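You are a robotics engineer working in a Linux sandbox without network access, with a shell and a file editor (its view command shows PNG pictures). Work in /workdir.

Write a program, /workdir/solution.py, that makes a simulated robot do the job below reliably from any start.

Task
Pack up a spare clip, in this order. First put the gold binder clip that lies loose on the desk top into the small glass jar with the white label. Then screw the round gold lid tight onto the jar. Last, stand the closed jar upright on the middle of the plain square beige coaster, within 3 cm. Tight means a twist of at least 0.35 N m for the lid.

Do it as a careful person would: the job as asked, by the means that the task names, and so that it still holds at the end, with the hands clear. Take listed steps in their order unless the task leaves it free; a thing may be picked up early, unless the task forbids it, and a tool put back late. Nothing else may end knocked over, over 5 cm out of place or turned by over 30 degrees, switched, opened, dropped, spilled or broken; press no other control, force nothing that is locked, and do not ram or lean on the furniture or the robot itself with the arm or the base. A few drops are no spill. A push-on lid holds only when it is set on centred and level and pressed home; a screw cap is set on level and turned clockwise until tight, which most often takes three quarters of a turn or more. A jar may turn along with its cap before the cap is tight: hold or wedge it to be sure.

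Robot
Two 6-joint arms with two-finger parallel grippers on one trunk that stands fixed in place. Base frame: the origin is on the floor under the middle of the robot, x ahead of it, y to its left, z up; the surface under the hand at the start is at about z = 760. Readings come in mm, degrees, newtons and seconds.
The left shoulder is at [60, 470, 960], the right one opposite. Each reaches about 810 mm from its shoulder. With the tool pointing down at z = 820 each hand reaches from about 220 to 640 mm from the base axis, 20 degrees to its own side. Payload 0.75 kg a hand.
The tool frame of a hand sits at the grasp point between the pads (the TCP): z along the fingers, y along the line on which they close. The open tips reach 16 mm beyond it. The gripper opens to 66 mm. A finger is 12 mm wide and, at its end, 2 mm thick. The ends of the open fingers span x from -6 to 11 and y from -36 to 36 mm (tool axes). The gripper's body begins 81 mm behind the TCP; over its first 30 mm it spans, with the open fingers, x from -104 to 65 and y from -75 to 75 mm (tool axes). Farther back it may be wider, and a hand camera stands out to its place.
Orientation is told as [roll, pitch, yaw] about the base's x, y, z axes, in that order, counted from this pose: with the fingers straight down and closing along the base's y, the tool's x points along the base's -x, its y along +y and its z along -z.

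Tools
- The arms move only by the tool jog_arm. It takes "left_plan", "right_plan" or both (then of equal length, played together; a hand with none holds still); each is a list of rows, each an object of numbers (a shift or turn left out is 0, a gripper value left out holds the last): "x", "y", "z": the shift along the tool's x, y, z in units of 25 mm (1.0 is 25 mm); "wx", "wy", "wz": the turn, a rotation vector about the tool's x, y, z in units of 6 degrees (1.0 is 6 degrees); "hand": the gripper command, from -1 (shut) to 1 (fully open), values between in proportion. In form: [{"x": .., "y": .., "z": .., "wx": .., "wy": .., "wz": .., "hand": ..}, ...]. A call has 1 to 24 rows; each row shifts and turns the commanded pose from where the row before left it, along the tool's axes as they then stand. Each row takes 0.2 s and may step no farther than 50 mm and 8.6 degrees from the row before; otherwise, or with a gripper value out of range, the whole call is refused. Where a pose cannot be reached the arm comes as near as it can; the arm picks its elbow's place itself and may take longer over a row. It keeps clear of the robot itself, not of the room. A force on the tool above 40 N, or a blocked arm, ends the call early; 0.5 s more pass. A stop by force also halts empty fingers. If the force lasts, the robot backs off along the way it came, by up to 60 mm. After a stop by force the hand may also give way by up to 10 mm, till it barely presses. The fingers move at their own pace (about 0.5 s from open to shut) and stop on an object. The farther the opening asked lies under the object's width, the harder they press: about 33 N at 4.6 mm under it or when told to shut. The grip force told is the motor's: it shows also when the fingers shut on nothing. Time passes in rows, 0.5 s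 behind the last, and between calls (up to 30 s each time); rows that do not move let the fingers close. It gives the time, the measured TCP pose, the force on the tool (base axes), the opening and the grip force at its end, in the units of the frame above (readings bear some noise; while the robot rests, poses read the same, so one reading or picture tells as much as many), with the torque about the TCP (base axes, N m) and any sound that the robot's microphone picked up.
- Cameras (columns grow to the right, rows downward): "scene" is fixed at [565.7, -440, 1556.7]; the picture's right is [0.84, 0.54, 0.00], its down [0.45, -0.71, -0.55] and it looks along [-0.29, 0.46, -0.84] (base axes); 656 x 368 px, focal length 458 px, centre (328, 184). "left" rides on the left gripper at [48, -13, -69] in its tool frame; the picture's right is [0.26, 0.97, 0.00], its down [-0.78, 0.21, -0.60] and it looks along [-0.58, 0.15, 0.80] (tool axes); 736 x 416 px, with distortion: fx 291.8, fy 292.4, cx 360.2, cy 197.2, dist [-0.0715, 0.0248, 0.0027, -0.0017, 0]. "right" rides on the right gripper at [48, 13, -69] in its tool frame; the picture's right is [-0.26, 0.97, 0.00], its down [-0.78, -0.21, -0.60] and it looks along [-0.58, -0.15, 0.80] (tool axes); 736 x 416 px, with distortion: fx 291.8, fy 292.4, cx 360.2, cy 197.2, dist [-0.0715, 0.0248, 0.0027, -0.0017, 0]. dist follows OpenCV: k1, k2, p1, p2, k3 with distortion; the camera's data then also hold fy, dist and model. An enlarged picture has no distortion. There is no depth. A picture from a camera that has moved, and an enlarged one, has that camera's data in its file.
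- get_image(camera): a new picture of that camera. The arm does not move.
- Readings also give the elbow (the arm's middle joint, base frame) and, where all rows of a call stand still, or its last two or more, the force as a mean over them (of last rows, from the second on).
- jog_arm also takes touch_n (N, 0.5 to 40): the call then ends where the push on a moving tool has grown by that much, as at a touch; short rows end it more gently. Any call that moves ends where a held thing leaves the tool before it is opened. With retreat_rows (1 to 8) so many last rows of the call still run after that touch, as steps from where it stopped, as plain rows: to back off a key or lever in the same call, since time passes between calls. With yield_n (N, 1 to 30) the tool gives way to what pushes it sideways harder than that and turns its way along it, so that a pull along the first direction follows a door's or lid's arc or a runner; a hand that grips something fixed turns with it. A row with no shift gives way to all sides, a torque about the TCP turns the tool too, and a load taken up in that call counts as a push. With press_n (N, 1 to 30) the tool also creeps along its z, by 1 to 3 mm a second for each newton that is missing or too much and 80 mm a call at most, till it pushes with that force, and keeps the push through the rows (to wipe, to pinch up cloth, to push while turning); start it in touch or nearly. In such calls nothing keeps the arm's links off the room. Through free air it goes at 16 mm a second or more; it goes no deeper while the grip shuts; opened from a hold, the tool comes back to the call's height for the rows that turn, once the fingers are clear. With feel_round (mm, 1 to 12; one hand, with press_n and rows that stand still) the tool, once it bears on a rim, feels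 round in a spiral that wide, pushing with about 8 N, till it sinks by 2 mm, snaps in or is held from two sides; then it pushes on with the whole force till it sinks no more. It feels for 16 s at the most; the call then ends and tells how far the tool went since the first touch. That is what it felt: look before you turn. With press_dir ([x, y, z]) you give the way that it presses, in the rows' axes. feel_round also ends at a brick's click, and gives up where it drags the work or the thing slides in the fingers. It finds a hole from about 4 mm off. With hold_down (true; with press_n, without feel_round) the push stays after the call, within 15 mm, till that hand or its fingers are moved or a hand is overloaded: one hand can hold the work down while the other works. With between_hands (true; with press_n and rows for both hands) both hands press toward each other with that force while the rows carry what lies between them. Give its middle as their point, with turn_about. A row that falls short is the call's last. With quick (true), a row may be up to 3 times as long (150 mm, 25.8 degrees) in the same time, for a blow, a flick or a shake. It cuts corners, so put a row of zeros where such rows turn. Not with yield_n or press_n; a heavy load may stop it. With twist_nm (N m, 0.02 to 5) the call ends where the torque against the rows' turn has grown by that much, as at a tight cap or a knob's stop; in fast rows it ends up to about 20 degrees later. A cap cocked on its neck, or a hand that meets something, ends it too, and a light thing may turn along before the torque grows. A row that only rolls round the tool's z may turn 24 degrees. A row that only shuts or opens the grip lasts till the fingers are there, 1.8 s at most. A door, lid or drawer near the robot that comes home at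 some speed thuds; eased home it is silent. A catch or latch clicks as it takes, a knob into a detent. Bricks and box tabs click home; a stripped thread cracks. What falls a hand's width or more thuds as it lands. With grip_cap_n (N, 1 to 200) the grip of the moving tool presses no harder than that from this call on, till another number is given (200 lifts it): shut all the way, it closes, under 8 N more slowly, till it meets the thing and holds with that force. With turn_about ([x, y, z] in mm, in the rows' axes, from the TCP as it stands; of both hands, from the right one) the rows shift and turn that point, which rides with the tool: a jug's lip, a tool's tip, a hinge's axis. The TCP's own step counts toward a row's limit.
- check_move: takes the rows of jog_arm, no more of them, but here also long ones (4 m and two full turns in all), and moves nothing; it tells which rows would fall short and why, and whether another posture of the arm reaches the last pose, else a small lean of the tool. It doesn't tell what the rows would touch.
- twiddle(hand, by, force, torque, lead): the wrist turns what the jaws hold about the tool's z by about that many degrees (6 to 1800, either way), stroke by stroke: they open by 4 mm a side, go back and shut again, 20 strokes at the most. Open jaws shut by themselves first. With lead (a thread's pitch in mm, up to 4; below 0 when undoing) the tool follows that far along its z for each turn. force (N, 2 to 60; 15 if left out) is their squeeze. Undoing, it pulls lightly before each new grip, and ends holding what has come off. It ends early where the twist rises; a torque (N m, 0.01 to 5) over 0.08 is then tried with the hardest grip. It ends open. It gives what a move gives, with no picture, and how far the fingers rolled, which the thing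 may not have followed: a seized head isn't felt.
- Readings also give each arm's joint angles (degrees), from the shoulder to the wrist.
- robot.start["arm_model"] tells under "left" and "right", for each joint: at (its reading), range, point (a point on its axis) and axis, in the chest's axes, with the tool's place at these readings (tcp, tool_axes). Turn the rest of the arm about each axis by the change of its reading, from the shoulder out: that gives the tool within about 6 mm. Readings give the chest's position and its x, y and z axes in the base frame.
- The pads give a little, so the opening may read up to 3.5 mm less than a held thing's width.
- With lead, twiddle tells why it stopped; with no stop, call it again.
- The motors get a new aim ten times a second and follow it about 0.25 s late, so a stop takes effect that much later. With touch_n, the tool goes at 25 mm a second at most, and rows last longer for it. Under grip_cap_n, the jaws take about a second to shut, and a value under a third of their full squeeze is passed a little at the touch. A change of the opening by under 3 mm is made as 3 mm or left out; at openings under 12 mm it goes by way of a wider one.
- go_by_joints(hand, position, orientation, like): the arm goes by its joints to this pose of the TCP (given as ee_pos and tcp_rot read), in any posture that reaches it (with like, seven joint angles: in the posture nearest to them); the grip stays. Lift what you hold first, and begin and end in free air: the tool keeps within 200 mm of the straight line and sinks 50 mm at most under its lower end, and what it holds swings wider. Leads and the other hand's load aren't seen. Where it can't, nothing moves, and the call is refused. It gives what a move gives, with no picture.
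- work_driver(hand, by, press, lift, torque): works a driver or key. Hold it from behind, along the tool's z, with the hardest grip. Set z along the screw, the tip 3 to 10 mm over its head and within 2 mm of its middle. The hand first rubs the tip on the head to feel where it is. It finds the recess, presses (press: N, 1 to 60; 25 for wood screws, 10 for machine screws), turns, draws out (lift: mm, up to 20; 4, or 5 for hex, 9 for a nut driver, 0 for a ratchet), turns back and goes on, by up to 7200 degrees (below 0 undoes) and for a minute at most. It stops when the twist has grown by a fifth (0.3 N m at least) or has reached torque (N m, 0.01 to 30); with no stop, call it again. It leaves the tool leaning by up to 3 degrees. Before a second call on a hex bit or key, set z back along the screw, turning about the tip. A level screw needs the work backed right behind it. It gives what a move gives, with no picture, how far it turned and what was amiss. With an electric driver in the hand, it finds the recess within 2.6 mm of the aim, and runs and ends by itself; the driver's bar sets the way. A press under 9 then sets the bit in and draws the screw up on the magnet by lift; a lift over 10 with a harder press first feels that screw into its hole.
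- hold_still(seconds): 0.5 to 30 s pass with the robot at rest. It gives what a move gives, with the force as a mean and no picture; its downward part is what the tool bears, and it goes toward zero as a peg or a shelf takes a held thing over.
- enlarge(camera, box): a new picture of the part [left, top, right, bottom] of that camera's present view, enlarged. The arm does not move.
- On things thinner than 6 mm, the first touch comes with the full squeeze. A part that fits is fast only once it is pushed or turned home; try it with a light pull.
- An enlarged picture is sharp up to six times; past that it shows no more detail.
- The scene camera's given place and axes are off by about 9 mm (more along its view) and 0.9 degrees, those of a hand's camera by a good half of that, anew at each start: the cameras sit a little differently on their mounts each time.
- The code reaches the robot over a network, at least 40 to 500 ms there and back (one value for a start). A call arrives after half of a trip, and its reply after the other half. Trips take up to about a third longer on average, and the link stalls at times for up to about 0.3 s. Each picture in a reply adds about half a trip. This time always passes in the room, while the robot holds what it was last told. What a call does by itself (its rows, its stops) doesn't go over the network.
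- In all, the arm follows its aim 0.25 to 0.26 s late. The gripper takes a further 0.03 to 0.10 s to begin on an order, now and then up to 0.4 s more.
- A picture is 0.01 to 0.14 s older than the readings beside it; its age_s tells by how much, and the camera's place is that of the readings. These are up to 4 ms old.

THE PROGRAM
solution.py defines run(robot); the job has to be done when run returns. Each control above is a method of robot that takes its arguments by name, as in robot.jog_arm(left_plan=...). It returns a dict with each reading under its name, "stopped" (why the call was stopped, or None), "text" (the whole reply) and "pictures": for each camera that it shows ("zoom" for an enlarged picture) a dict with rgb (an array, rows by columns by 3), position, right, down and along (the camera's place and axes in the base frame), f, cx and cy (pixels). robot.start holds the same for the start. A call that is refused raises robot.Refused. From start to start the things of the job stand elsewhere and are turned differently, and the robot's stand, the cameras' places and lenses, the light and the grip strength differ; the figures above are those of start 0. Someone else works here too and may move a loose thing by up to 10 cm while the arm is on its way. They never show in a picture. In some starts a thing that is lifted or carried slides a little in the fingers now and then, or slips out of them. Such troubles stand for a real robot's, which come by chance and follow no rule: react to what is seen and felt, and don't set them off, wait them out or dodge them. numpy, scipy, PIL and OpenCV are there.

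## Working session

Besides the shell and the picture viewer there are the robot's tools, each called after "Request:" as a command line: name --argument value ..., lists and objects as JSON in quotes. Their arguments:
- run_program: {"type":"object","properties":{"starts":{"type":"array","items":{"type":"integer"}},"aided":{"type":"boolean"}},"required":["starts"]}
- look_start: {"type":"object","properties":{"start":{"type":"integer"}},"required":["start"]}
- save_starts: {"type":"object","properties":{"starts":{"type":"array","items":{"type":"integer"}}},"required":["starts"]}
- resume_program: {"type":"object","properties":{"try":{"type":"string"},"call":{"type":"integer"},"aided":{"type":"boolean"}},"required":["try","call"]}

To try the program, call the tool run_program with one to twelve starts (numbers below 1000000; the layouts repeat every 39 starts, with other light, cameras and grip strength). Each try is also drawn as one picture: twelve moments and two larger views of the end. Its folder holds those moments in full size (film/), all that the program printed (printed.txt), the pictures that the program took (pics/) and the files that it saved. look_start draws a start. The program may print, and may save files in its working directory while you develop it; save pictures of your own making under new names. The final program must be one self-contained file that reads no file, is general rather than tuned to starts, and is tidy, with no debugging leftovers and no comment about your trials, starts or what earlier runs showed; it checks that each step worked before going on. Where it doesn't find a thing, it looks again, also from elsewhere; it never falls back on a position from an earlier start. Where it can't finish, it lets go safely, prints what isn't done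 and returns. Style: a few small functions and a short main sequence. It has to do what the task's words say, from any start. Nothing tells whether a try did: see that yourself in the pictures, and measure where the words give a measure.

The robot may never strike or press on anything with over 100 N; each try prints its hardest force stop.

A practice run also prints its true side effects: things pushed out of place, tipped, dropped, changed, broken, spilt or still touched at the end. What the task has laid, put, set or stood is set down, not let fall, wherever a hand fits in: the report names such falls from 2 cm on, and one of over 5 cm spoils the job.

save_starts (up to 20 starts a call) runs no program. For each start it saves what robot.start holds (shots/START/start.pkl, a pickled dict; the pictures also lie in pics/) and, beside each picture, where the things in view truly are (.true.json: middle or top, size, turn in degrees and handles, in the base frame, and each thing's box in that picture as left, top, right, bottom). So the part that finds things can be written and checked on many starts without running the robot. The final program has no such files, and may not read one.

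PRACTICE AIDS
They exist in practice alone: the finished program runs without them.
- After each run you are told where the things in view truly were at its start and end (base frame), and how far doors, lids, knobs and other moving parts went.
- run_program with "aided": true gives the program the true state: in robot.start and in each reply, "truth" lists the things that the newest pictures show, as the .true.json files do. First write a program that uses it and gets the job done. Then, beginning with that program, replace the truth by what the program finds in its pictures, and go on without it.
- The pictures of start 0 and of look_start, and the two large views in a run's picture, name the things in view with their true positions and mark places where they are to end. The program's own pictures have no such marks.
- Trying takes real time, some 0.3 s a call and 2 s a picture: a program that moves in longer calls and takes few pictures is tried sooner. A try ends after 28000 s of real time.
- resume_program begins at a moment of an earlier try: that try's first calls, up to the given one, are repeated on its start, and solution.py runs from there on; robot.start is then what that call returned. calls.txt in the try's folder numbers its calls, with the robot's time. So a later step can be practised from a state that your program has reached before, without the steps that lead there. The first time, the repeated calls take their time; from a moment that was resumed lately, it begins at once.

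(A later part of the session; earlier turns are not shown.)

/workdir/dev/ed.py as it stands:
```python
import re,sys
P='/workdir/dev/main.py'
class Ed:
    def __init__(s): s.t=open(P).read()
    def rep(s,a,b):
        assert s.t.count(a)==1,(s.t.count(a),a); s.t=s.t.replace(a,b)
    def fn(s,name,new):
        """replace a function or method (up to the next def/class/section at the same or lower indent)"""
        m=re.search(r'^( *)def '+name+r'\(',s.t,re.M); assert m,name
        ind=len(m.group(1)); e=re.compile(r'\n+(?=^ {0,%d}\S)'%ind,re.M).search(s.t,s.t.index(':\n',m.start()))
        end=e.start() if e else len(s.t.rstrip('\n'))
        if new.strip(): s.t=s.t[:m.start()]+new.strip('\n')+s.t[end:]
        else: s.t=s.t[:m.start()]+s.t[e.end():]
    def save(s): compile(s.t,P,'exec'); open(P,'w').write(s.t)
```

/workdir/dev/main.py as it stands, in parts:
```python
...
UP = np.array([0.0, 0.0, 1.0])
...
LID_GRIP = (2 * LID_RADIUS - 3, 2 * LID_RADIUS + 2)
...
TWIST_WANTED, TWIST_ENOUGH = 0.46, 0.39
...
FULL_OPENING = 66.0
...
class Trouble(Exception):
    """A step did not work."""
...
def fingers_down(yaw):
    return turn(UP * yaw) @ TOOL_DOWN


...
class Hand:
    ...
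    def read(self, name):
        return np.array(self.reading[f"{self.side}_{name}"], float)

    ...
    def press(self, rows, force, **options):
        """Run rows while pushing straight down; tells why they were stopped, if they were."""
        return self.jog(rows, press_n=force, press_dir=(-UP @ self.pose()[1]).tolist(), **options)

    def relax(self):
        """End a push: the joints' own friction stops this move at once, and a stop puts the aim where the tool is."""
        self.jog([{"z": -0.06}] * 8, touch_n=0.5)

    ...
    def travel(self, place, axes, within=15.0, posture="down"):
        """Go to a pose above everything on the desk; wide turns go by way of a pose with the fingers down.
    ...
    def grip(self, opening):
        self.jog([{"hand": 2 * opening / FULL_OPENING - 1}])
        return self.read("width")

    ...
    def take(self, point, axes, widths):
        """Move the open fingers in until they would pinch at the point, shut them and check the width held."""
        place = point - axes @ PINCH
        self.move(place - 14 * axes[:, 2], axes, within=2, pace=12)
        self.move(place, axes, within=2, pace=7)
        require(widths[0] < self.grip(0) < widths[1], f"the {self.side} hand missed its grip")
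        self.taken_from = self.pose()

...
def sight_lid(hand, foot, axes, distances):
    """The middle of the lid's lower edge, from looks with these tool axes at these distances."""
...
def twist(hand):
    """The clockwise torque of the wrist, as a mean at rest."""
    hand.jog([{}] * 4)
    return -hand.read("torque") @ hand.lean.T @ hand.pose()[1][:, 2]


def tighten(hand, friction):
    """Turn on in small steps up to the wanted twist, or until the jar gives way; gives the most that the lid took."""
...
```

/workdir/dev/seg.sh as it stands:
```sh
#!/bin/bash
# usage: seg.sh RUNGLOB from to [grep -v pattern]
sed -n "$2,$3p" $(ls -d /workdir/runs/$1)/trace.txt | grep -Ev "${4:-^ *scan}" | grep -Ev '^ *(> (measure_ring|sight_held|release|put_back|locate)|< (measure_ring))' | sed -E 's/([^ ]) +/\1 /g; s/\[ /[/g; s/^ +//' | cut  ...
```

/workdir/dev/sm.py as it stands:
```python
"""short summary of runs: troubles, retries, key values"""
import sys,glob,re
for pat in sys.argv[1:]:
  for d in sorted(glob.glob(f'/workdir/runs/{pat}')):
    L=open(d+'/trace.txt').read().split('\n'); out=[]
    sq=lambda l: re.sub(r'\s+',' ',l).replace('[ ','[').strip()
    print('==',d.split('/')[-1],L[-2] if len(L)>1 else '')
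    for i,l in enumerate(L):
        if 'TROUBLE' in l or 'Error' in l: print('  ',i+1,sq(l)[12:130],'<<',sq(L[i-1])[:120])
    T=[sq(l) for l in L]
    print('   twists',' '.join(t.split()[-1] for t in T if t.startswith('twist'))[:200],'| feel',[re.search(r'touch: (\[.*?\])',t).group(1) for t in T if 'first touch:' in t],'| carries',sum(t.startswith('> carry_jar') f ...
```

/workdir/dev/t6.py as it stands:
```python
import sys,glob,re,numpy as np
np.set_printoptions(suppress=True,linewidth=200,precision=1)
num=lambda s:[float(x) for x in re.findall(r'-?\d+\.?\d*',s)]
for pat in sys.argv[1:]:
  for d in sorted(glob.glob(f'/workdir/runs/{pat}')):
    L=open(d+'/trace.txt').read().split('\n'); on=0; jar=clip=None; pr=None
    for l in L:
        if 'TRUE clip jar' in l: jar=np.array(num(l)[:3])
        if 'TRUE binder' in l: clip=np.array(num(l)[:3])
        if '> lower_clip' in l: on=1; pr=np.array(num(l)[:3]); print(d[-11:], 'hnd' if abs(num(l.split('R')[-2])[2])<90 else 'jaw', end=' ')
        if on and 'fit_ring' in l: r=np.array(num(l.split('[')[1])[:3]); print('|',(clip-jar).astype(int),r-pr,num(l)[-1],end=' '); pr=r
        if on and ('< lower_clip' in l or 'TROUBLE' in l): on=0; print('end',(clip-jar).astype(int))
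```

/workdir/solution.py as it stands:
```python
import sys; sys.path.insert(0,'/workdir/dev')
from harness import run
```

Request:
run_program --starts '[30,31,32,33,34,35,36,37,38,3,7,19]' --aided true

```text
start 30: the program ran to its end; ended at 438 s after 300 calls; force stops 0; side effects: none; picture: runs/030_start30/film.png
truly, at the start (base frame, mm): binder clip middle [318.0, 55.0, 768.0], turned -93.0 degrees; bead jar top [387.0, 30.0, 764.0], turned 15.0 degrees; clip jar middle [387.0, 30.0, 804.0], turned 15.0 degrees; chipboard blank middle [362.0, -224.0, 762.0], turned -42.0 degrees; lid middle [470.0, 90.0, 767.0], turned -90.0 degrees; rubber stamp middle [540.0, 210.0, 792.0], turned -90.0 degrees; washi tape roll middle [550.0, -270.0, 767.0], turned -90.0 degrees; chipboard divider middle [615.0, -154.0, 761.0], turned -92.0 degrees; ink pad lid middle [540.0, 310.0, 776.0], turned -90.0 degrees; chipboard divider middle [615.0, -44.0, 761.0], turned -90.0 degrees; ink pad middle [540.0, 310.0, 768.0], turned -90.0 degrees; chipboard divider middle [615.0, 66.0, 761.0], turned -88.0 degrees; ink pad lid middle [540.0, 420.0, 776.0], turned -90.0 degrees
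truly, at the end (base frame, mm): binder clip middle [369.0, -224.0, 783.0], turned -26.0 degrees; bead jar top [362.0, -222.0, 768.0], turned 15.0 degrees; clip jar middle [362.0, -222.0, 808.0], turned 15.0 degrees; chipboard blank middle [362.0, -224.0, 762.0], turned -42.0 degrees; lid middle [362.0, -222.0, 848.0], turned -24.0 degrees; ink pad lid middle [540.0, 310.0, 776.0], turned -90.0 degrees; ink pad middle [540.0, 310.0, 768.0], turned -90.0 degrees; ink pad lid middle [540.0, 420.0, 776.0], turned -90.0 degrees; ink pad middle [540.0, 420.0, 768.0], turned -90.0 degrees; washi tape roll middle [550.0, -270.0, 767.0], turned -90.0 degrees; rubber stamp middle [540.0, 210.0, 792.0], turned -90.0 degrees; ink blending tool middle [540.0, 510.0, 795.0], turned -90.0 degrees; paint brush middle [280.0, 650.0, 764.0], turned -90.0 degrees; sponge middle [495.0, 595.0, 776.0]
truly, parts that move: stapler arm turns from 0 (shut) to 9 (open) degrees: -0 at the start, -0 to -0 on the way, -0 at the end
Done.

start 31: the program ran to its end; ended at 493 s after 284 calls; force stops 0; side effects: none; picture: runs/030_start31/film.png
truly, at the start (base frame, mm): binder clip middle [444.0, -93.0, 768.0], turned -81.0 degrees; bead jar top [381.0, 31.0, 764.0], turned -167.0 degrees; clip jar middle [381.0, 31.0, 804.0], turned -167.0 degrees; chipboard blank middle [452.0, -188.0, 762.0], turned 67.0 degrees; lid middle [470.0, 90.0, 767.0], turned -90.0 degrees; rubber stamp middle [540.0, 210.0, 792.0], turned -90.0 degrees; washi tape roll middle [550.0, -270.0, 767.0], turned -90.0 degrees; ink pad lid middle [540.0, 310.0, 776.0], turned -90.0 degrees; ink pad middle [540.0, 310.0, 768.0], turned -90.0 degrees; chipboard divider middle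 [615.0, -154.0, 761.0], turned -92.0 degrees; chipboard divider middle [615.0, -44.0, 761.0], turned -90.0 degrees; chipboard divider middle [615.0, 66.0, 761.0], turned -88.0 degrees; ink pad lid middle [540.0, 420.0, 776.0], turned -90.0 degrees
truly, at the end (base frame, mm): binder clip middle [457.0, -189.0, 783.0], turned 105.0 degrees; bead jar top [456.0, -189.0, 768.0], turned -163.0 degrees; clip jar middle [456.0, -189.0, 808.0], turned -163.0 degrees; chipboard blank middle [452.0, -188.0, 762.0], turned 67.0 degrees; lid middle [456.0, -189.0, 848.0], turned -23.0 degrees; ink pad lid middle [540.0, 310.0, 776.0], turned -90.0 degrees; ink pad middle [540.0, 310.0, 768.0], turned -90.0 degrees; ink pad lid middle [540.0, 420.0, 776.0], turned -90.0 degrees; ink pad middle [540.0, 420.0, 768.0], turned -90.0 degrees; washi tape roll middle [550.0, -270.0, 767.0], turned -90.0 degrees; rubber stamp middle [540.0, 210.0, 792.0], turned -90.0 degrees; ink blending tool middle [540.0, 510.0, 795.0], turned -90.0 degrees; paint brush middle [280.0, 650.0, 764.0], turned -90.0 degrees; sponge middle [495.0, 595.0, 776.0]
truly, parts that move: stapler arm turns from 0 (shut) to 9 (open) degrees: -0 at the start, -0 to -0 on the way, -0 at the end
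Retreating: the jar is not where it was
Done.

start 32: the program ran to its end; ended at 396 s after 259 calls; force stops 0; side effects: none; picture: runs/030_start32/film.png
truly, at the start (base frame, mm): binder clip middle [312.0, -170.0, 768.0], turned -29.0 degrees; bead jar top [350.0, -54.0, 764.0], turned -50.0 degrees; clip jar middle [350.0, -54.0, 804.0], turned -50.0 degrees; chipboard blank middle [410.0, -173.0, 762.0], turned -10.0 degrees; lid middle [470.0, 140.0, 767.0], turned -90.0 degrees; washi tape roll middle [550.0, -220.0, 767.0], turned -90.0 degrees; rubber stamp middle [540.0, 260.0, 792.0], turned -90.0 degrees; chipboard divider middle [615.0, 116.0, 761.0], turned -88.0 degrees; chipboard divider middle [615.0, 6.0, 761.0], turned -90.0 degrees; chipboard divider middle [615.0, -104.0, 761.0], turned -92.0 degrees; ink pad lid middle [540.0, 360.0, 776.0], turned -90.0 degrees; ink pad middle [540.0, 360.0, 768.0], turned -90.0 degrees; artificial succulent middle [695.0, -403.0, 827.0], turned -90.0 degrees
truly, at the end (base frame, mm): binder clip middle [417.0, -175.0, 783.0], turned 162.0 degrees; bead jar top [411.0, -171.0, 768.0], turned -49.0 degrees; clip jar middle [411.0, -171.0, 808.0], turned -49.0 degrees; chipboard blank middle [410.0, -173.0, 762.0], turned -10.0 degrees; lid middle [411.0, -171.0, 848.0], turned -26.0 degrees; ink pad lid middle [540.0, 360.0, 776.0], turned -90.0 degrees; rubber stamp middle [540.0, 260.0, 792.0], turned -90.0 degrees; ink pad middle [540.0, 360.0, 768.0], turned -90.0 degrees; ink pad lid middle [540.0, 470.0, 776.0], turned -90.0 degrees; washi tape roll middle [550.0, -220.0, 767.0], turned -90.0 degrees; ink pad middle [540.0, 470.0, 768.0], turned -90.0 degrees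; sponge middle [495.0, 645.0, 776.0]
Done.

start 33: the program ran to its end; ended at 380 s after 239 calls; force stops 0; side effects: none; picture: runs/030_start33/film.png
truly, at the start (base frame, mm): binder clip middle [465.0, -16.0, 768.0], turned 152.0 degrees; bead jar top [356.0, 98.0, 764.0], turned 62.0 degrees; clip jar middle [356.0, 98.0, 804.0], turned 62.0 degrees; chipboard blank middle [413.0, -123.0, 762.0], turned -103.0 degrees; washi tape roll middle [550.0, -220.0, 767.0], turned -90.0 degrees; lid middle [470.0, 140.0, 767.0], turned -90.0 degrees; chipboard divider middle [615.0, -104.0, 761.0], turned -92.0 degrees; rubber stamp middle [540.0, 260.0, 792.0], turned -90.0 degrees; chipboard divider middle [615.0, 6.0, 761.0], turned -90.0 degrees; ink pad lid middle [540.0, 360.0, 776.0], turned -90.0 degrees; ink pad middle [540.0, 360.0, 768.0], turned -90.0 degrees; chipboard divider middle [615.0, 116.0, 761.0], turned -88.0 degrees
truly, at the end (base frame, mm): binder clip middle [428.0, -131.0, 783.0], turned 11.0 degrees; bead jar top [427.0, -131.0, 768.0], turned 59.0 degrees; clip jar middle [427.0, -131.0, 808.0], turned 59.0 degrees; chipboard blank middle [413.0, -123.0, 762.0], turned -103.0 degrees; lid middle [427.0, -131.0, 848.0], turned -23.0 degrees; ink pad lid middle [540.0, 360.0, 776.0], turned -90.0 degrees; ink pad middle [540.0, 360.0, 768.0], turned -90.0 degrees; rubber stamp middle [540.0, 260.0, 792.0], turned -90.0 degrees; ink pad lid middle [540.0, 470.0, 776.0], turned -90.0 degrees; ink pad middle [540.0, 470.0, 768.0], turned -90.0 degrees; washi tape roll middle [550.0, -220.0, 767.0], turned -90.0 degrees; paint brush middle [280.0, 700.0, 764.0], turned -90.0 degrees; sponge middle [495.0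, 645.0, 776.0]
truly, parts that move: hutch drawer slides from 0 (shut) to 164 (open) mm: 0 at the start, 0 to 0 on the way, 0 at the end
Done.

start 34: the program ran to its end; ended at 490 s after 254 calls; force stops 0; side effects: none; picture: runs/030_start34/film.png
truly, at the start (base frame, mm): binder clip middle [397.0, -73.0, 768.0], turned -25.0 degrees; clip jar middle [494.0, -30.0, 804.0], turned 25.0 degrees; chipboard blank middle [348.0, -170.0, 762.0], turned 1.0 degrees; lid middle [470.0, 90.0, 767.0], turned -90.0 degrees; rubber stamp middle [540.0, 210.0, 792.0], turned -90.0 degrees; chipboard divider middle [615.0, 66.0, 761.0], turned -88.0 degrees; ink pad lid middle [540.0, 310.0, 776.0], turned -90.0 degrees; ink pad middle [540.0, 310.0, 768.0], turned -90.0 degrees; chipboard divider middle [615.0, -44.0, 761.0], turned -90.0 degrees; washi tape roll middle [550.0, -270.0, 767.0], turned -90.0 degrees; chipboard divider middle [615.0, -154.0, 761.0], turned -92.0 degrees; day planner pad middle [665.0, 250.0, 764.0], turned -90.0 degrees
truly, at the end (base frame, mm): binder clip middle [341.0, -163.0, 776.0], turned 76.0 degrees; bead jar top [346.0, -165.0, 768.0], turned 27.0 degrees; clip jar middle [346.0, -165.0, 808.0], turned 27.0 degrees; chipboard blank middle [348.0, -170.0, 762.0], turned 1.0 degrees; lid middle [346.0, -165.0, 848.0], turned -17.0 degrees; ink pad lid middle [540.0, 310.0, 776.0], turned -90.0 degrees; ink pad middle [540.0, 310.0, 768.0], turned -90.0 degrees; ink pad lid middle [540.0, 420.0, 776.0], turned -90.0 degrees; ink pad middle [540.0, 420.0, 768.0], turned -90.0 degrees; washi tape roll middle [550.0, -270.0, 767.0], turned -90.0 degrees; rubber stamp middle [540.0, 210.0,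 792.0], turned -90.0 degrees; ink blending tool middle [540.0, 510.0, 795.0], turned -90.0 degrees; paint brush middle [280.0, 650.0, 764.0], turned -90.0 degrees; sponge middle [495.0, 595.0, 776.0]
truly, parts that move: stapler arm turns from 0 (shut) to 9 (open) degrees: -0 at the start, -0 to -0 on the way, -0 at the end
Done.

start 35: the program ran to its end; ended at 446 s after 292 calls; force stops 0; side effects: none; picture: runs/030_start35/film.png
truly, at the start (base frame, mm): binder clip middle [354.0, 106.0, 768.0], turned -167.0 degrees; bead jar top [496.0, 28.0, 764.0], turned 161.0 degrees; clip jar middle [496.0, 28.0, 804.0], turned 161.0 degrees; chipboard blank middle [403.0, -120.0, 762.0], turned -67.0 degrees; washi tape roll middle [550.0, -170.0, 767.0], turned -90.0 degrees; lid middle [470.0, 190.0, 767.0], turned -90.0 degrees; rubber stamp middle [540.0, 310.0, 792.0], turned -90.0 degrees; chipboard divider middle [615.0, -54.0, 761.0], turned -92.0 degrees; chipboard divider middle [615.0, 56.0, 761.0], turned -90.0 degrees; ink pad lid middle [540.0, 410.0, 776.0], turned -90.0 degrees; ink pad middle [540.0, 410.0, 768.0], turned -90.0 degrees; chipboard divider middle [615.0, 166.0, 761.0], turned -88.0 degrees
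truly, at the end (base frame, mm): binder clip middle [398.0, -120.0, 780.0], turned -20.0 degrees; bead jar top [404.0, -122.0, 768.0], turned 166.0 degrees; clip jar middle [404.0, -122.0, 808.0], turned 166.0 degrees; chipboard blank middle [403.0, -120.0, 762.0], turned -67.0 degrees; lid middle [404.0, -122.0, 848.0], turned -28.0 degrees; rubber stamp middle [540.0, 310.0, 792.0], turned -90.0 degrees; ink pad lid middle [540.0, 410.0, 776.0], turned -90.0 degrees; ink pad middle [540.0, 410.0, 768.0], turned -90.0 degrees; ink pad lid middle [540.0, 520.0, 776.0], turned -90.0 degrees; ink pad middle [540.0, 520.0, 768.0], turned -90.0 degrees; washi tape roll middle [550.0, -170.0, 767.0], turned -90.0 degrees; ink blending tool middle [540.0, 610.0, 795.0], turned -90.0 degrees
truly, parts that move: hutch drawer slides from 0 (shut) to 164 (open) mm: 0 at the start, 0 to 0 on the way, 0 at the end
Done.

start 36: the program ran to its end; ended at 420 s after 257 calls; force stops 0; side effects: none; picture: runs/030_start36/film.png
truly, at the start (base frame, mm): binder clip middle [338.0, -146.0, 768.0], turned -94.0 degrees; bead jar top [464.0, -103.0, 764.0], turned 122.0 degrees; clip jar middle [464.0, -103.0, 804.0], turned 122.0 degrees; chipboard blank middle [480.0, -222.0, 762.0], turned 18.0 degrees; lid middle [470.0, 40.0, 767.0], turned -90.0 degrees; washi tape roll middle [550.0, -320.0, 767.0], turned -90.0 degrees; rubber stamp middle [540.0, 160.0, 792.0], turned -90.0 degrees; ink pad lid middle [540.0, 260.0, 776.0], turned -90.0 degrees; chipboard divider middle [615.0, -204.0, 761.0], turned -92.0 degrees; ink pad middle [540.0, 260.0, 768.0], turned -90.0 degrees
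truly, at the end (base frame, mm): binder clip middle [484.0, -226.0, 776.0], turned 113.0 degrees; bead jar top [483.0, -227.0, 768.0], turned 121.0 degrees; clip jar middle [483.0, -227.0, 808.0], turned 121.0 degrees; chipboard blank middle [480.0, -222.0, 762.0], turned 18.0 degrees; lid middle [483.0, -227.0, 848.0], turned -23.0 degrees; paint brush middle [280.0, 600.0, 764.0], turned -90.0 degrees; ink pad lid middle [540.0, 370.0, 776.0], turned -90.0 degrees; washi tape roll middle [550.0, -320.0, 767.0], turned -90.0 degrees; ink pad middle [540.0, 370.0, 768.0], turned -90.0 degrees; ink pad lid middle [540.0, 260.0, 776.0], turned -90.0 degrees; ink pad middle [540.0, 260.0, 768.0], turned -90.0 degrees; ink blending tool middle [540.0, 460.0, 795.0], turned -90.0 degrees; sponge middle [495.0, 545.0, 776.0]; rubber stamp middle [540.0, 160.0, 792.0], turned -90.0 degrees; chipboard divider middle [615.0, -204.0, 761.0], turned -92.0 degrees
truly, parts that move: hutch drawer slides from 0 (shut) to 164 (open) mm: 0 at the start, 0 to 0 on the way, 0 at the end
Done.

start 37: the program ran to its end; ended at 552 s after 291 calls; force stops 0; side effects: none; picture: runs/030_start37/film.png
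truly, at the start (base frame, mm): binder clip middle [383.0, -24.0, 768.0], turned 1.0 degrees; bead jar top [425.0, 137.0, 764.0], turned 29.0 degrees; clip jar middle [425.0, 137.0, 804.0], turned 29.0 degrees; chipboard blank middle [479.0, -140.0, 762.0], turned -140.0 degrees; lid middle [520.0, 190.0, 767.0], turned -90.0 degrees; rubber stamp middle [590.0, 310.0, 792.0], turned -90.0 degrees
truly, at the end (base frame, mm): binder clip middle [479.0, -143.0, 783.0], turned 165.0 degrees; bead jar top [477.0, -142.0, 768.0], turned 22.0 degrees; clip jar middle [477.0, -142.0, 808.0], turned 22.0 degrees; chipboard blank middle [479.0, -140.0, 762.0], turned -140.0 degrees; lid middle [477.0, -142.0, 848.0], turned -37.0 degrees; rubber stamp middle [590.0, 310.0, 792.0], turned -90.0 degrees; ink pad lid middle [590.0, 410.0, 776.0], turned -90.0 degrees; ink pad middle [590.0, 410.0, 768.0], turned -90.0 degrees; ink pad lid middle [590.0, 520.0, 776.0], turned -90.0 degrees; ink pad middle [590.0, 520.0, 768.0], turned -90.0 degrees; washi tape roll middle [600.0, -170.0, 767.0], turned -90.0 degrees
truly, parts that move: hutch drawer slides from 0 (shut) to 164 (open) mm: 0 at the start, 0 to 0 on the way, 0 at the end; embosser button slides from 0 (shut) to 7 (open) mm: -0 at the start, -0 to -0 on the way, -0 at the end
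Retreating: the jar is not where it was
Done.

start 38: the program ran to its end; ended at 472 s after 277 calls; force stops 0; side effects: none; picture: runs/030_start38/film.png
truly, at the start (base frame, mm): binder clip middle [265.0, 56.0, 768.0], turned -141.0 degrees; bead jar top [430.0, 85.0, 764.0], turned 60.0 degrees; clip jar middle [430.0, 85.0, 804.0], turned 60.0 degrees; chipboard blank middle [446.0, -54.0, 762.0], turned -94.0 degrees; lid middle [470.0, 190.0, 767.0], turned -90.0 degrees; rubber stamp middle [540.0, 310.0, 792.0], turned -90.0 degrees; ink pad lid middle [540.0, 410.0, 776.0], turned -90.0 degrees; washi tape roll middle [550.0, -170.0, 767.0], turned -90.0 degrees; ink pad middle [540.0, 410.0, 768.0], turned -90.0 degrees; chipboard divider middle [615.0, 166.0, 761.0], turned -88.0 degrees
truly, at the end (base frame, mm): binder clip middle [445.0, -54.0, 776.0], turned 71.0 degrees; bead jar top [447.0, -57.0, 768.0], turned 80.0 degrees; clip jar middle [447.0, -57.0, 808.0], turned 80.0 degrees; chipboard blank middle [446.0, -54.0, 762.0], turned -94.0 degrees; rubber stamp middle [540.0, 310.0, 792.0], turned -90.0 degrees; ink pad lid middle [540.0, 410.0, 776.0], turned -90.0 degrees; ink pad middle [540.0, 410.0, 768.0], turned -90.0 degrees; lid middle [447.0, -57.0, 848.0], turned -6.0 degrees; ink pad lid middle [540.0, 520.0, 776.0], turned -90.0 degrees; ink pad middle [540.0, 520.0, 768.0], turned -90.0 degrees; washi tape roll middle [550.0, -170.0, 767.0], turned -90.0 degrees; ink blending tool middle [540.0, 610.0, 795.0], turned -90.0 degrees
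truly, parts that move: hutch drawer slides from 0 (shut) to 164 (open) mm: 0 at the start, 0 to 0 on the way, 0 at the end; stapler arm turns from 0 (shut) to 9 (open) degrees: -0 at the start, -0 to -0 on the way, -0 at the end
Retreating: the right arm was stopped: stopped in row 7 (right hand): the held thing left the tool; the commanded pose is now the measured one
Done.

start 3: the program ran to its end; ended at 431 s after 292 calls; force stops 0; side effects: none; picture: runs/030_start3/film.png
truly, at the start (base frame, mm): binder clip middle [324.0, 72.0, 768.0], turned 153.0 degrees; bead jar top [482.0, 35.0, 764.0], turned 165.0 degrees; clip jar middle [482.0, 35.0, 804.0], turned 165.0 degrees; chipboard blank middle [343.0, -120.0, 762.0], turned -22.0 degrees; lid middle [470.0, 140.0, 767.0], turned -90.0 degrees; washi tape roll middle [550.0, -220.0, 767.0], turned -90.0 degrees; rubber stamp middle [540.0, 260.0, 792.0], turned -90.0 degrees; chipboard divider middle [615.0, -104.0, 761.0], turned -92.0 degrees; chipboard divider middle [615.0, 6.0, 761.0], turned -90.0 degrees; chipboard divider middle [615.0, 116.0, 761.0], turned -88.0 degrees; ink pad lid middle [540.0, 360.0, 776.0], turned -90.0 degrees; ink pad middle [540.0, 360.0, 768.0], turned -90.0 degrees
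truly, at the end (base frame, mm): binder clip middle [334.0, -121.0, 783.0], turned 179.0 degrees; bead jar top [342.0, -120.0, 768.0], turned 167.0 degrees; clip jar middle [342.0, -120.0, 808.0], turned 167.0 degrees; chipboard blank middle [343.0, -120.0, 762.0], turned -22.0 degrees; lid middle [342.0, -120.0, 848.0], turned -24.0 degrees; ink pad lid middle [540.0, 360.0, 776.0], turned -90.0 degrees; ink pad middle [540.0, 360.0, 768.0], turned -90.0 degrees; rubber stamp middle [540.0, 260.0, 792.0], turned -90.0 degrees; ink pad lid middle [540.0, 470.0, 776.0], turned -90.0 degrees; washi tape roll middle [550.0, -220.0, 767.0], turned -90.0 degrees; paint brush middle [280.0, 700.0, 764.0], turned -90.0 degrees; sponge middle [495.0, 645.0, 776.0]
truly, parts that move: hutch drawer slides from 0 (shut) to 164 (open) mm: 0 at the start, 0 to 0 on the way, 0 at the end
Retreating: the right arm was stopped: stopped in row 8 (right hand): the held thing left the tool; the commanded pose is now the measured one
Done.

start 7: the program ran to its end; ended at 431 s after 267 calls; force stops 0; side effects: none; picture: runs/030_start7/film.png
truly, at the start (base frame, mm): binder clip middle [368.0, 152.0, 768.0], turned 75.0 degrees; bead jar top [456.0, 70.0, 764.0], turned 95.0 degrees; clip jar middle [456.0, 70.0, 804.0], turned 95.0 degrees; chipboard blank middle [392.0, -85.0, 762.0], turned 71.0 degrees; lid middle [470.0, 190.0, 767.0], turned -90.0 degrees; washi tape roll middle [550.0, -170.0, 767.0], turned -90.0 degrees; rubber stamp middle [540.0, 310.0, 792.0], turned -90.0 degrees; chipboard divider middle [615.0, -54.0, 761.0], turned -92.0 degrees; chipboard divider middle [615.0, 56.0, 761.0], turned -90.0 degrees; ink pad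 lid middle [540.0, 410.0, 776.0], turned -90.0 degrees; ink pad middle [540.0, 410.0, 768.0], turned -90.0 degrees; chipboard divider middle [615.0, 166.0, 761.0], turned -88.0 degrees
truly, at the end (base frame, mm): binder clip middle [396.0, -90.0, 783.0], turned -67.0 degrees; bead jar top [393.0, -85.0, 768.0], turned 99.0 degrees; clip jar middle [393.0, -85.0, 808.0], turned 99.0 degrees; chipboard blank middle [392.0, -85.0, 762.0], turned 71.0 degrees; lid middle [393.0, -85.0, 848.0], turned -29.0 degrees; rubber stamp middle [540.0, 310.0, 792.0], turned -90.0 degrees; ink pad lid middle [540.0, 410.0, 776.0], turned -90.0 degrees; ink pad middle [540.0, 410.0, 768.0], turned -90.0 degrees; ink pad lid middle [540.0, 520.0, 776.0], turned -90.0 degrees; washi tape roll middle [550.0, -170.0, 767.0], turned -90.0 degrees; ink pad middle [540.0, 520.0, 768.0], turned -90.0 degrees; ink blending tool middle [540.0, 610.0, 795.0], turned -90.0 degrees
truly, parts that move: stapler arm turns from 0 (shut) to 9 (open) degrees: -0 at the start, -0 to -0 on the way, -0 at the end
Retreating: the jar is not where it was
Done.

start 19: the program ran to its end; ended at 364 s after 229 calls; force stops 0; side effects: none; picture: runs/030_start19/film.png
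truly, at the start (base frame, mm): binder clip middle [255.0, -80.0, 768.0], turned 15.0 degrees; bead jar top [334.0, 41.0, 764.0], turned -71.0 degrees; clip jar middle [334.0, 41.0, 804.0], turned -71.0 degrees; chipboard blank middle [403.0, -90.0, 762.0], turned -172.0 degrees; lid middle [470.0, 140.0, 767.0], turned -90.0 degrees; rubber stamp middle [540.0, 260.0, 792.0], turned -90.0 degrees; washi tape roll middle [550.0, -220.0, 767.0], turned -90.0 degrees
truly, at the end (base frame, mm): binder clip middle [410.0, -99.0, 783.0], turned 161.0 degrees; bead jar top [406.0, -92.0, 768.0], turned -72.0 degrees; clip jar middle [406.0, -92.0, 808.0], turned -72.0 degrees; chipboard blank middle [403.0, -90.0, 762.0], turned -172.0 degrees; lid middle [406.0, -92.0, 848.0], turned -26.0 degrees; ink pad lid middle [540.0, 360.0, 776.0], turned -90.0 degrees; ink pad middle [540.0, 360.0, 768.0], turned -90.0 degrees; rubber stamp middle [540.0, 260.0, 792.0], turned -90.0 degrees; ink pad lid middle [540.0, 470.0, 776.0], turned -90.0 degrees; washi tape roll middle [550.0, -220.0, 767.0], turned -90.0 degrees; ink pad middle [540.0, 470.0, 768.0], turned -90.0 degrees; ink blending tool middle [540.0, 560.0, 795.0], turned -90.0 degrees; paint brush middle [280.0, 700.0, 764.0], turned -90.0 degrees; sponge middle [495.0, 645.0, 776.0]
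Done.
```

```bash
cd /workdir; cp dev/main.py dev/main_030.py; python dev/sm.py '030*' | cut -c1-200; python dev/t6.py '030*' | sed -E 's/ +/ /g; s/\[ /[/g'; grep -c . runs/030_start38/trace.txt
```

```text
== 030_start19 real 638.37
   twists 0.14 0.08 0.18 0.37 0.62 | feel ['[-6.3, 2.1, -8.7]'] | carries 1
== 030_start3 real 788.28
   533 carry_jar the right arm was stopped: stopped in row 8 (right hand): the held thing left the tool; the commanded pose i << TRUE lid [347, -23, 844] -25 0
   twists 0.15 0.13 0.20 0.41 0.44 0.55 0.47 0.58 0.57 0.62 | feel [] | carries 3
== 030_start30 real 885.98
   twists 0.09 0.11 0.01 0.17 0.05 0.17 0.07 0.16 0.04 0.16 0.04 0.13 0.18 0.06 0.17 0.13 0.13 0.15 0.21 0.49 0.49 0.59 | feel [] | carries 3
== 030_start31 real 956.02
   109 measure_ring the jar is not where it was << fit_ring v48 -> ([387.5 17.8 841.1] n[7.9 0.9] 0.09)
   twists 0.10 0.10 0.21 0.48 0.54 0.56 0.58 | feel ['[-5.1, 3.8, -8.0]'] | carries 2
== 030_start32 real 723.54
   twists 0.12 0.16 0.15 0.41 0.50 0.52 0.55 0.56 0.62 | feel [] | carries 2
== 030_start33 real 673.06
   twists 0.12 0.02 0.30 0.49 0.48 0.51 0.54 | feel [] | carries 1
== 030_start34 real 821.81
   twists 0.02 0.10 0.26 0.36 0.42 0.53 | feel [] | carries 2
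== 030_start35 real 800.26
   twists 0.09 0.13 0.31 0.33 0.11 0.13 0.25 0.25 0.33 0.48 0.39 0.38 0.36 0.17 -0.06 0.03 0.00 -0.01 0.22 0.45 0.68 | feel [] | carries 2
== 030_start36 real 721.41
   twists 0.09 0.14 0.21 0.52 0.55 0.60 | feel ['[-0.5, 0.4, -5.5]'] | carries 2
== 030_start37 real 1049.29
   109 measure_ring the jar is not where it was << fit_ring v48 -> ([422.7 128.3 839.5] n[8.2 1.7] 0.08)
   twists 0.15 0.13 0.19 0.37 0.35 0.34 0.37 0.42 0.41 0.47 0.46 0.48 0.52 0.53 0.56 | feel [] | carries 2
== 030_start38 real 802.14
   519 carry_jar the right arm was stopped: stopped in row 7 (right hand): the held thing left the tool; the commanded pose i << TRUE lid [368, 8, 846] -10 11
   twists 0.12 0.13 0.10 0.45 0.64 | feel [] | carries 3
== 030_start7 real 796.73
   103 measure_ring the jar is not where it was << fit_ring v44 -> ([448. 121. 848.5] n[11.7 5.4] 0.08)
   twists 0.12 0.05 0.22 0.43 0.52 0.54 0.62 | feel [] | carries 2
030_start19 hnd | [1 2 88] [0.4 0.1 -0.2] 0.67 | [2 1 64] [-0.6 -0.2 0.3] 0.59 end [0 1 54]
/030_start3 jaw | [-2 0 89] [0. -0.5 0.1] 0.64 | [-4 0 70] [0.1 0.3 0. ] 0.39 end [-4 0 53]
030_start30 jaw | [3 -1 89] [-0.7 0.1 0.1] 0.7 | [1 1 67] [-0.1 -0.4 0.2] 0.42 end [1 1 57]
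030_start31 jaw | [0 -3 90] [0.2 0.1 0.1] 0.61 | [-1 -2 64] [0.2 0.9 0.4] 0.3 end [0 0 56]
030_start32 jaw | [2 0 91] [0. -0.1 -0.1] 0.59 | [3 -2 67] [0. 0.2 0.1] 0.37 end [1 -2 53]
030_start33 hnd | [1 1 90] [0.9 0. -0.1] 0.67 | [1 -2 67] [-0.9 0.1 0.2] 0.45 end [1 -1 56]
030_start34 jaw | [0 2 88] [-0.1 0.4 0. ] 0.75 | [0 1 68] [0.2 -0.4 0.1] 0.48 end [-2 1 54]
030_start35 jaw | [-2 -1 92] [0.3 -0.4 0.2] 0.63 | [-2 0 69] [-0.1 0.8 -0.2] 0.4 end [-1 2 56]
030_start36 jaw | [-1 3 89] [0. 0. 0.] 0.65 | [-1 1 65] [-0.1 -0.4 -0.1] 0.4 end [-1 0 54]
030_start37 hnd | [2 1 89] [0.7 0. -0.1] 0.65 | [1 2 63] [-0.7 0.2 0. ] 0.45 end [2 1 54]
030_start38 jaw | [2 -5 88] [-0.9 -0.5 0.3] 0.78 | [-1 0 63] [0.7 0.5 -0.3] 0.41 end [0 0 54]
/030_start7 hnd | [0 2 89] [-0.5 -0.5 -0.2] 0.68 | [-3 0 64] [0.8 0. 0.5] 0.43 end [-2 0 58]
613
```

View /workdir/runs/030_start38/film.png

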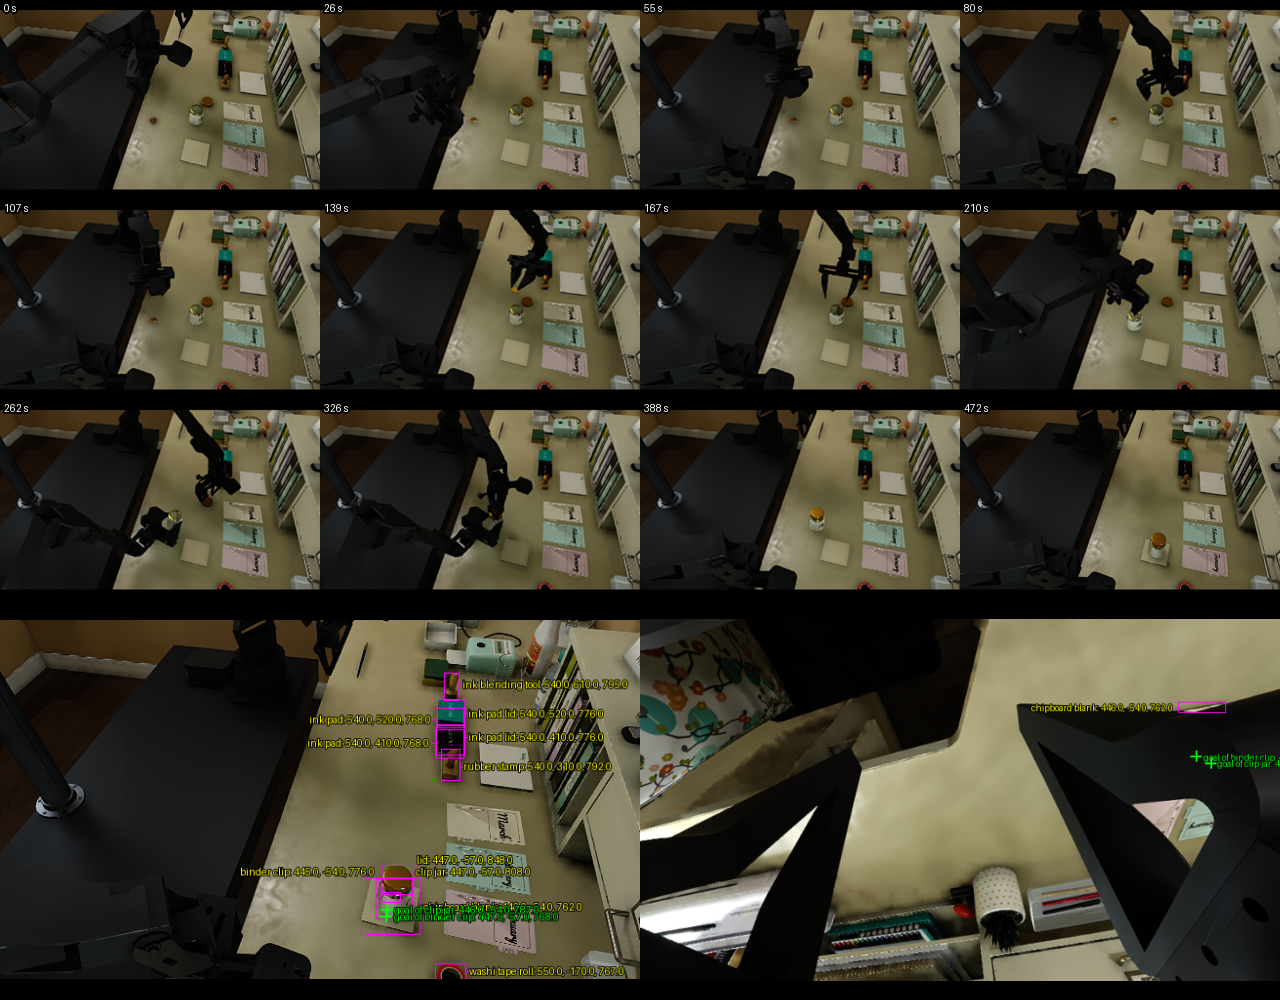

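```bash
cd /workdir && n=$(grep -n '> screw_lid' runs/030_start35/trace.txt | cut -d: -f1); dev/seg.sh 030_start35 $((n+8)) $((n+175)) 'binder|twist L|chipb|hand:1.00|regrip| l 4 \[| l 3 \[' 150 | sed -E 's/\[-?[0-9.]+ -?[0-9.]+ -?[0-9.]+\] \[(-?[0-9.]+), (-?[0-9.]+), /[/' | head -120
```

```text
fit_solid v180 -> ([353.6 34.5 845.5] R[0. 0. 0.] 0.94)
#181 274.20 l 3 [354.2 36.9 896.5] [0.8 4.2 99.3] [0.01] w 65.8 0.0
fit_solid v182 -> ([353.6 33.4 845.6] R[0. 0. 0.] 0.93)
< sight_lid [353.6 33.4 845.6]
> take L [353.6 33.4 848.6] R[0. 0. 99.5] (43.80 48.80)
#183 276.20 l 4 [354.2 35.4 881.3] [0.8 4.7 99.4] [-0.06] w 65.8 0.1
#184 277.90 l 5 [352.8 35.3 865.8] [1. 4.3 99.4] [-0.05] w 65.8 0.0
#185 279.40 l 1 {hand:-1.00} [352.5 35. 865.5] [1. 4.4 99.6] [-0.04] w 45.8 32.5
#186 283.50 l 15 {press_n:4 twist_nm:0.30} [352. 35.4 863.9] [-4.2 1.2 9.9] [0.3 -0.1 10. ] [0.55, 0.19, 0.14] w 45.8 32.9
TRUE clip jar [356, 40, 804] 162 0
TRUE lid [356, 40, 846] 140 0
#187 284.90 l 4 [352. 35.4 863.9] [-4.2 1.2 9.8] [0.07] w 45.8 32.7
#188 286.00 l 8 {touch_n:0.50} [351.3 36.2 864.2] [-4. 1.3 9.7] [0.15] w 45.8 32.6 stopped in row 2 (left): the force on
TRUE clip jar [355, 41, 804] 162 0
TRUE lid [355, 41, 846] 140 0
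#190 291.50 l 19 [352.7 35.9 865.3] [0.9 4.2 99.3] [-0.9 3.3 -6. ] [-0.41, -0.15, -0.01] w 65.8 0.0
#191 293.10 l 1 {hand:-1.00} [352.6 35.7 865.6] [1. 4.2 99.3] [-0.02] w 45.8 32.8
#192 297.10 l 15 {press_n:4 twist_nm:0.30} [355.8 34.1 863.8] [-5.2 0.5 10.2] [0.08] w 46.1 33.6
TRUE clip jar [359, 38, 804] 162 0
TRUE lid [359, 38, 845] 51 0
#193 298.60 l 4 [355.9 34.1 863.8] [-5.2 0.4 10.2] [1.1 -0.3 11. ] [0.94, 0.56, 0.09] w 46.1 33.0
#194 299.70 l 8 {touch_n:0.50} [356. 34.1 864. ] [-5.2 0.4 10. ] [0.05] w 46.1 33.2 stopped in row 2 (left): the force on t
TRUE lid [359, 38, 845] 52 0
#196 305.20 l 19 [351.6 35. 867.2] [0.8 4.2 99.1] [4.1 -4.8 -5. ] [-0.04, -0.14, -0.05] w 66.1 0.1
#197 306.80 l 1 {hand:-1.00} [353.9 36.9 867.6] [0.6 4.1 99.4] [-0.06] w 45.8 32.9
TRUE clip jar [357, 40, 804] 162 0
TRUE lid [357, 39, 845] 52 0
#198 311.40 l 15 {press_n:4 twist_nm:0.30} [358.4 33.7 865.7] [-5.7 0.6 20.1] [-0.29] w 45.8 33.3 stopped in row 14 (left
TRUE clip jar [360, 38, 804] 162 0
TRUE lid [360, 38, 844] -28 0
#199 312.60 l 8 {touch_n:0.50} [358.3 33.8 865.7] [-5.7 0.6 20.1] [-0.15] w 45.8 33.3 stopped in row 3 (left): the force on
#201 317.70 l 17 [352. 35.3 868.4] [0.5 4.6 99.6] [-0.04] w 65.8 0.2
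#202 319.30 l 1 {hand:-1.00} [354.3 37. 868.7] [0.4 4.4 100. ] [0.01] w 45.5 33.1
TRUE clip jar [358, 39, 804] 162 0
TRUE lid [357, 39, 844] -27 0
> tighten L 0.11
#203 320.10 l 1 [354.4 37. 868.8] [0.4 4.4 99.8] [0.32] w 45.5 32.8
#204 321.60 l 4 [354.4 37. 868.8] [0.4 4.4 99.8] [0.3] w 45.5 33.1
#205 322.40 l 1 [354.2 36.9 868.9] [0.4 4.4 99.1] [7.3 -7.9 0. ] [0.31, 0.03, 0.34] w 45.5 32.8
TRUE clip jar [357, 40, 804] 162 0
TRUE lid [357, 39, 845] -27 0
#206 323.90 l 4 [354.2 36.9 869. ] [0.3 4.5 98.8] [0.33] w 45.5 33.2
TRUE clip jar [357, 40, 805] 162 0
#207 324.70 l 1 [354. 36.7 869.1] [0.3 4.5 97.8] [0.28] w 45.5 32.8
TRUE lid [357, 40, 845] -27 0
#208 326.10 l 4 [354. 36.5 869.2] [0.2 4.6 96.9] [0.11] w 45.5 32.8
#209 327.00 l 1 [354.1 36.1 869.2] [0.1 4.7 95.8] [0.11] w 45.5 32.9
#210 328.50 l 4 [354.1 36. 869.2] [0.1 4.7 95.7] [0.12] w 45.5 33.6
#211 329.30 l 1 [353.7 36. 869.3] [0.1 4.7 94.8] [0.29] w 45.5 33.1
TRUE clip jar [356, 40, 805] 162 0
TRUE lid [356, 40, 845] -27 0
#212 330.80 l 4 [353.7 36.1 869.6] [0.1 4.7 94.7] [0.28] w 45.5 32.5
TRUE clip jar [356, 41, 805] 162 0
#213 331.60 l 1 [353.5 36. 870.4] [0.1 4.7 94. ] [0.27] w 45.5 32.5
TRUE lid [356, 40, 846] -27 0
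#214 333.10 l 4 [353.6 36. 870.5] [0.1 4.8 93.9] [0.25] w 45.5 32.7
TRUE clip jar [357, 41, 806] 162 0
TRUE lid [357, 40, 846] -27 0
#215 333.90 l 1 [353.7 35.6 870.6] [0. 4.9 92.8] [0.26] w 45.5 33.2
#216 335.40 l 4 [353.6 35.7 870.6] [0. 4.9 92.8] [0.33] w 45.5 32.8
#217 336.20 l 1 [353.3 35.8 870.9] [0. 4.8 92.3] [0.51] w 45.5 33.2
TRUE clip jar [356, 41, 806] 162 0
TRUE lid [356, 41, 846] -27 0
#218 337.60 l 4 [353.4 35.8 870.8] [0. 4.8 92.2] [0.5] w 45.5 33.0
TRUE clip jar [356, 41, 806] 162 1
TRUE lid [356, 41, 846] -27 1
#219 338.50 l 1 [353.4 35.3 871.1] [-0.2 4.9 90.9] [0.38] w 45.5 33.0
TRUE lid [356, 41, 846] -27 0
#220 340.00 l 4 [353.4 35.3 871.2] [-0.3 4.9 90.8] [0.37] w 45.5 33.4
TRUE clip jar [356, 41, 806] 162 0
TRUE lid [356, 41, 847] -27 0
#221 340.80 l 1 [353.1 35.1 871.2] [-0.4 4.9 89.5] [0.42] w 45.5 32.7
#222 342.30 l 4 [353.1 35. 871.5] [-0.4 4.9 89.2] [0.4] w 45.5 32.7
TRUE clip jar [356, 41, 807] 162 1
#223 343.10 l 1 [353. 34.8 871.6] [-0.5 4.9 88.4] [0.37] w 45.5 33.3
TRUE clip jar [356, 42, 807] 163 1
#224 344.60 l 4 [353. 34.9 871.6] [-0.6 4.9 88.1] [-1.1 2.2 -7. ] [-0.39, -0.2, 0.38] w 45.5 33.1
#225 345.40 l 1 [352.8 34.7 871.7] [-0.6 4.9 87.2] [0.41] w 45.5 33.1
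#226 346.90 l 4 [352.6 34.1 872.1] [-0.7 4.9 86.2] [0.17] w 45.5 32.8
TRUE clip jar [356, 42, 807] 163 0
TRUE lid [356, 42, 847] -27 0
#227 347.70 l 1 [351.7 33.7 871.9] [-0.8 5.1 83.9] [-0.07] w 45.2 32.5
TRUE clip jar [355, 42, 807] 163 0
TRUE lid [355, 42, 847] -27 0
#228 349.10 l 4 [351.7 33.8 871.9] [-0.8 5.1 83.9] [-0.06] w 45.2 32.7
#229 350.00 l 1 [351.3 33.6 872. ] [-0.9 5. 83.1] [0.03] w 45.2 32.4
#230 351.50 l 4 [351.2 33.6 872. ] [-0.9 5. 83. ] [0.02] w 45.2 32.1
#231 352.30 l 1 [351.1 33.2 872. ] [-1. 5. 82.1] [0.0] w 45.2 31.7
#232 353.80 l 4 [351.1 33.1 872.2] [-1. 5. 81.9] [0.0] w 44.9 31.5
TRUE lid [355, 42, 848] -27 0
#233 354.60 l 1 [350.8 32.8 872.3] [-1.1 5. 80.6] [0.02] w 44.9 31.4
TRUE clip jar [355, 43, 807] 163 0
#234 356.10 l 4 [350.7 32.7 872.4] [-1.2 5. 80.3] [-0.01] w 44.9 30.9
TRUE clip jar [355, 43, 808] 163 0
< tighten 0.36
#235 357.20 l 8 {touch_n:0.50} [350.4 32.6 872.4] [-1.2 5. 79.9] [-0.11] w 44.9 31.6 stopped in row 2 (left): the force on t
TRUE lid [355, 43, 848] -26 0
```

```bash
cd /workdir && grep -hoE '(crack|thud|click|sound|heard)[^\[]{0,50}' runs/02[89]*/trace.txt runs/030*/trace.txt | sort | uniq -c | sort -rn | head; cat > dev/e.py <<'EOF'
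from ed import Ed
e=Ed()
e.fn("regrip","")
e.fn("screw_lid",'''
def screw_lid(hand, foot, yaw):
    """Turn the lid clockwise, in quarter turns from this yaw; once it resists, grip afresh and tighten it."""
    axes = fingers_down(yaw)
    hand.travel(foot - axes @ [2, 0, 75], axes)
    foot = sight_lid(hand, foot, axes, (75, 48))
    resisted, idle = False, []
    for _ in range(14):
        hand.take(foot + 3 * UP, axes, LID_GRIP)
        hand.taken_from = None
        if resisted and tighten(hand, np.median(idle) if idle else 0.12) > TWIST_ENOUGH:
            return
        resisted = not resisted and hand.press([{"wz": 1}] * 15, 4, twist_nm=0.3)
        if not resisted:
            idle.append(twist(hand))
        hand.relax()
        hand.grip(FULL_OPENING)
    raise Trouble("the lid does not get tight")
''')
e.rep('''        resisted = not resisted and hand.press([{"wz": 1}] * 15, 4, twist_nm=0.3)
        if not resisted:
            idle.append(twist(hand))
''','''        if resisted:
            resisted = False
        elif not (resisted := hand.press([{"wz": 1}] * 15, 4, twist_nm=0.3)):
            idle.append(twist(hand))
''')
e.rep('''        if resisted and tighten(hand, np.median(idle) if idle else 0.12) > TWIST_ENOUGH:
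            return
        if resisted:
            resisted = False
        elif not (resisted := hand.press([{"wz": 1}] * 15, 4, twist_nm=0.3)):
            idle.append(twist(hand))
''','''        if resisted:
            if tighten(hand, np.median(idle) if idle else 0.12) > TWIST_ENOUGH:
                return
            resisted = False
        else:
            resisted = hand.press([{"wz": 1}] * 15, 4, twist_nm=0.3)
            idle += [] if resisted else [twist(hand)]
''')
e.save()
EOF
cd dev && python e.py && grep -n -A24 '^def tighten' main.py | head -50
```

```text
923:def tighten(hand, friction):
924-    """Turn on in small steps up to the wanted twist, or until the jar gives way; gives the most that the lid took."""
925-    best = 0.0
926-    for step in range(16):
927-        hand.jog([{"wz": 0.2}])
928-        best = max(best, twist(hand) - friction)
929-        if best > (TWIST_WANTED if step < 7 else TWIST_ENOUGH):
930-            break
931-    return best
932-
933-
934-def screw_lid(hand, foot, yaw):
935-    """Turn the lid clockwise, in quarter turns from this yaw; once it resists, grip afresh and tighten it."""
936-    axes = fingers_down(yaw)
937-    hand.travel(foot - axes @ [2, 0, 75], axes)
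938-    foot = sight_lid(hand, foot, axes, (75, 48))
939-    resisted, idle = False, []
940-    for _ in range(14):
941-        hand.take(foot + 3 * UP, axes, LID_GRIP)
942-        hand.taken_from = None
943-        if resisted:
944-            if tighten(hand, np.median(idle) if idle else 0.12) > TWIST_ENOUGH:
945-                return
946-            resisted = False
947-        else:
```

```bash
cd /workdir && cat > dev/e.py <<'EOF'
from ed import Ed
e=Ed()
e.fn("screw_lid",'''
def screw_lid(hand, foot, yaw):
    """Turn the lid clockwise, in quarter turns from this yaw; once it resists, grip afresh and tighten it."""
    axes = fingers_down(yaw)
    hand.travel(foot - axes @ [2, 0, 75], axes)
    foot = sight_lid(hand, foot, axes, (75, 48))
    resisted, friction = False, WRIST_FRICTION[0]
    for _ in range(14):
        hand.take(foot + 3 * UP, axes, LID_GRIP)
        hand.taken_from = None
        if resisted and tighten(hand, friction) > TWIST_ENOUGH:
            return
        resisted = not resisted and hand.press([{"wz": 1}] * 15, 4, twist_nm=0.3)
        if not resisted:
            friction = np.clip(twist(hand), friction, WRIST_FRICTION[1])
        hand.relax()
        hand.grip(FULL_OPENING)
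    raise Trouble("the lid does not get tight")
''')
e.rep('''        if resisted and tighten(hand, friction) > TWIST_ENOUGH:
            return
        resisted = not resisted and hand.press([{"wz": 1}] * 15, 4, twist_nm=0.3)
        if not resisted:
            friction = np.clip(twist(hand), friction, WRIST_FRICTION[1])
''','''        if resisted:
            if tighten(hand, friction) > TWIST_ENOUGH:
                return
            resisted = False
        elif hand.press([{"wz": 1}] * 15, 4, twist_nm=0.3):
            resisted = True
        else:
            friction = np.clip(twist(hand), friction, WRIST_FRICTION[1])
''')
e.rep("TWIST_WANTED, TWIST_ENOUGH = 0.46, 0.39","TWIST_WANTED, TWIST_ENOUGH = 0.45, 0.38  # N m, beyond the wrist's own friction")
e.rep("JOINT_GIVE = ","WRIST_FRICTION = 0.13, 0.17  # N m, least and most to allow for\nJOINT_GIVE = ")
e.save()
EOF
cd dev && python e.py && cd .. && cp dev/main.py solution.py && python - <<'EOF'
import ast,re
src=open('/workdir/solution.py').read(); t=ast.parse(src)
names=[n.id for n in ast.walk(t) if isinstance(n,ast.Name)]+[n.attr for n in ast.walk(t) if isinstance(n,ast.Attribute)]
for n in ast.walk(t):
    if isinstance(n,(ast.FunctionDef,ast.ClassDef)) and n.name not in names: print('unused',n.name)
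for n in set(x.id for s in t.body if isinstance(s,ast.Assign) for x in ast.walk(s) if isinstance(x,ast.Name) and isinstance(x.ctx,ast.Store)):
    if names.count(n)<2: print('unused const',n)
print(len(src.split('\n')),max(map(len,src.split('\n'))))
EOF
```

```text
unused run
unused __init__
unused __init__
unused __init__
1021 121
```

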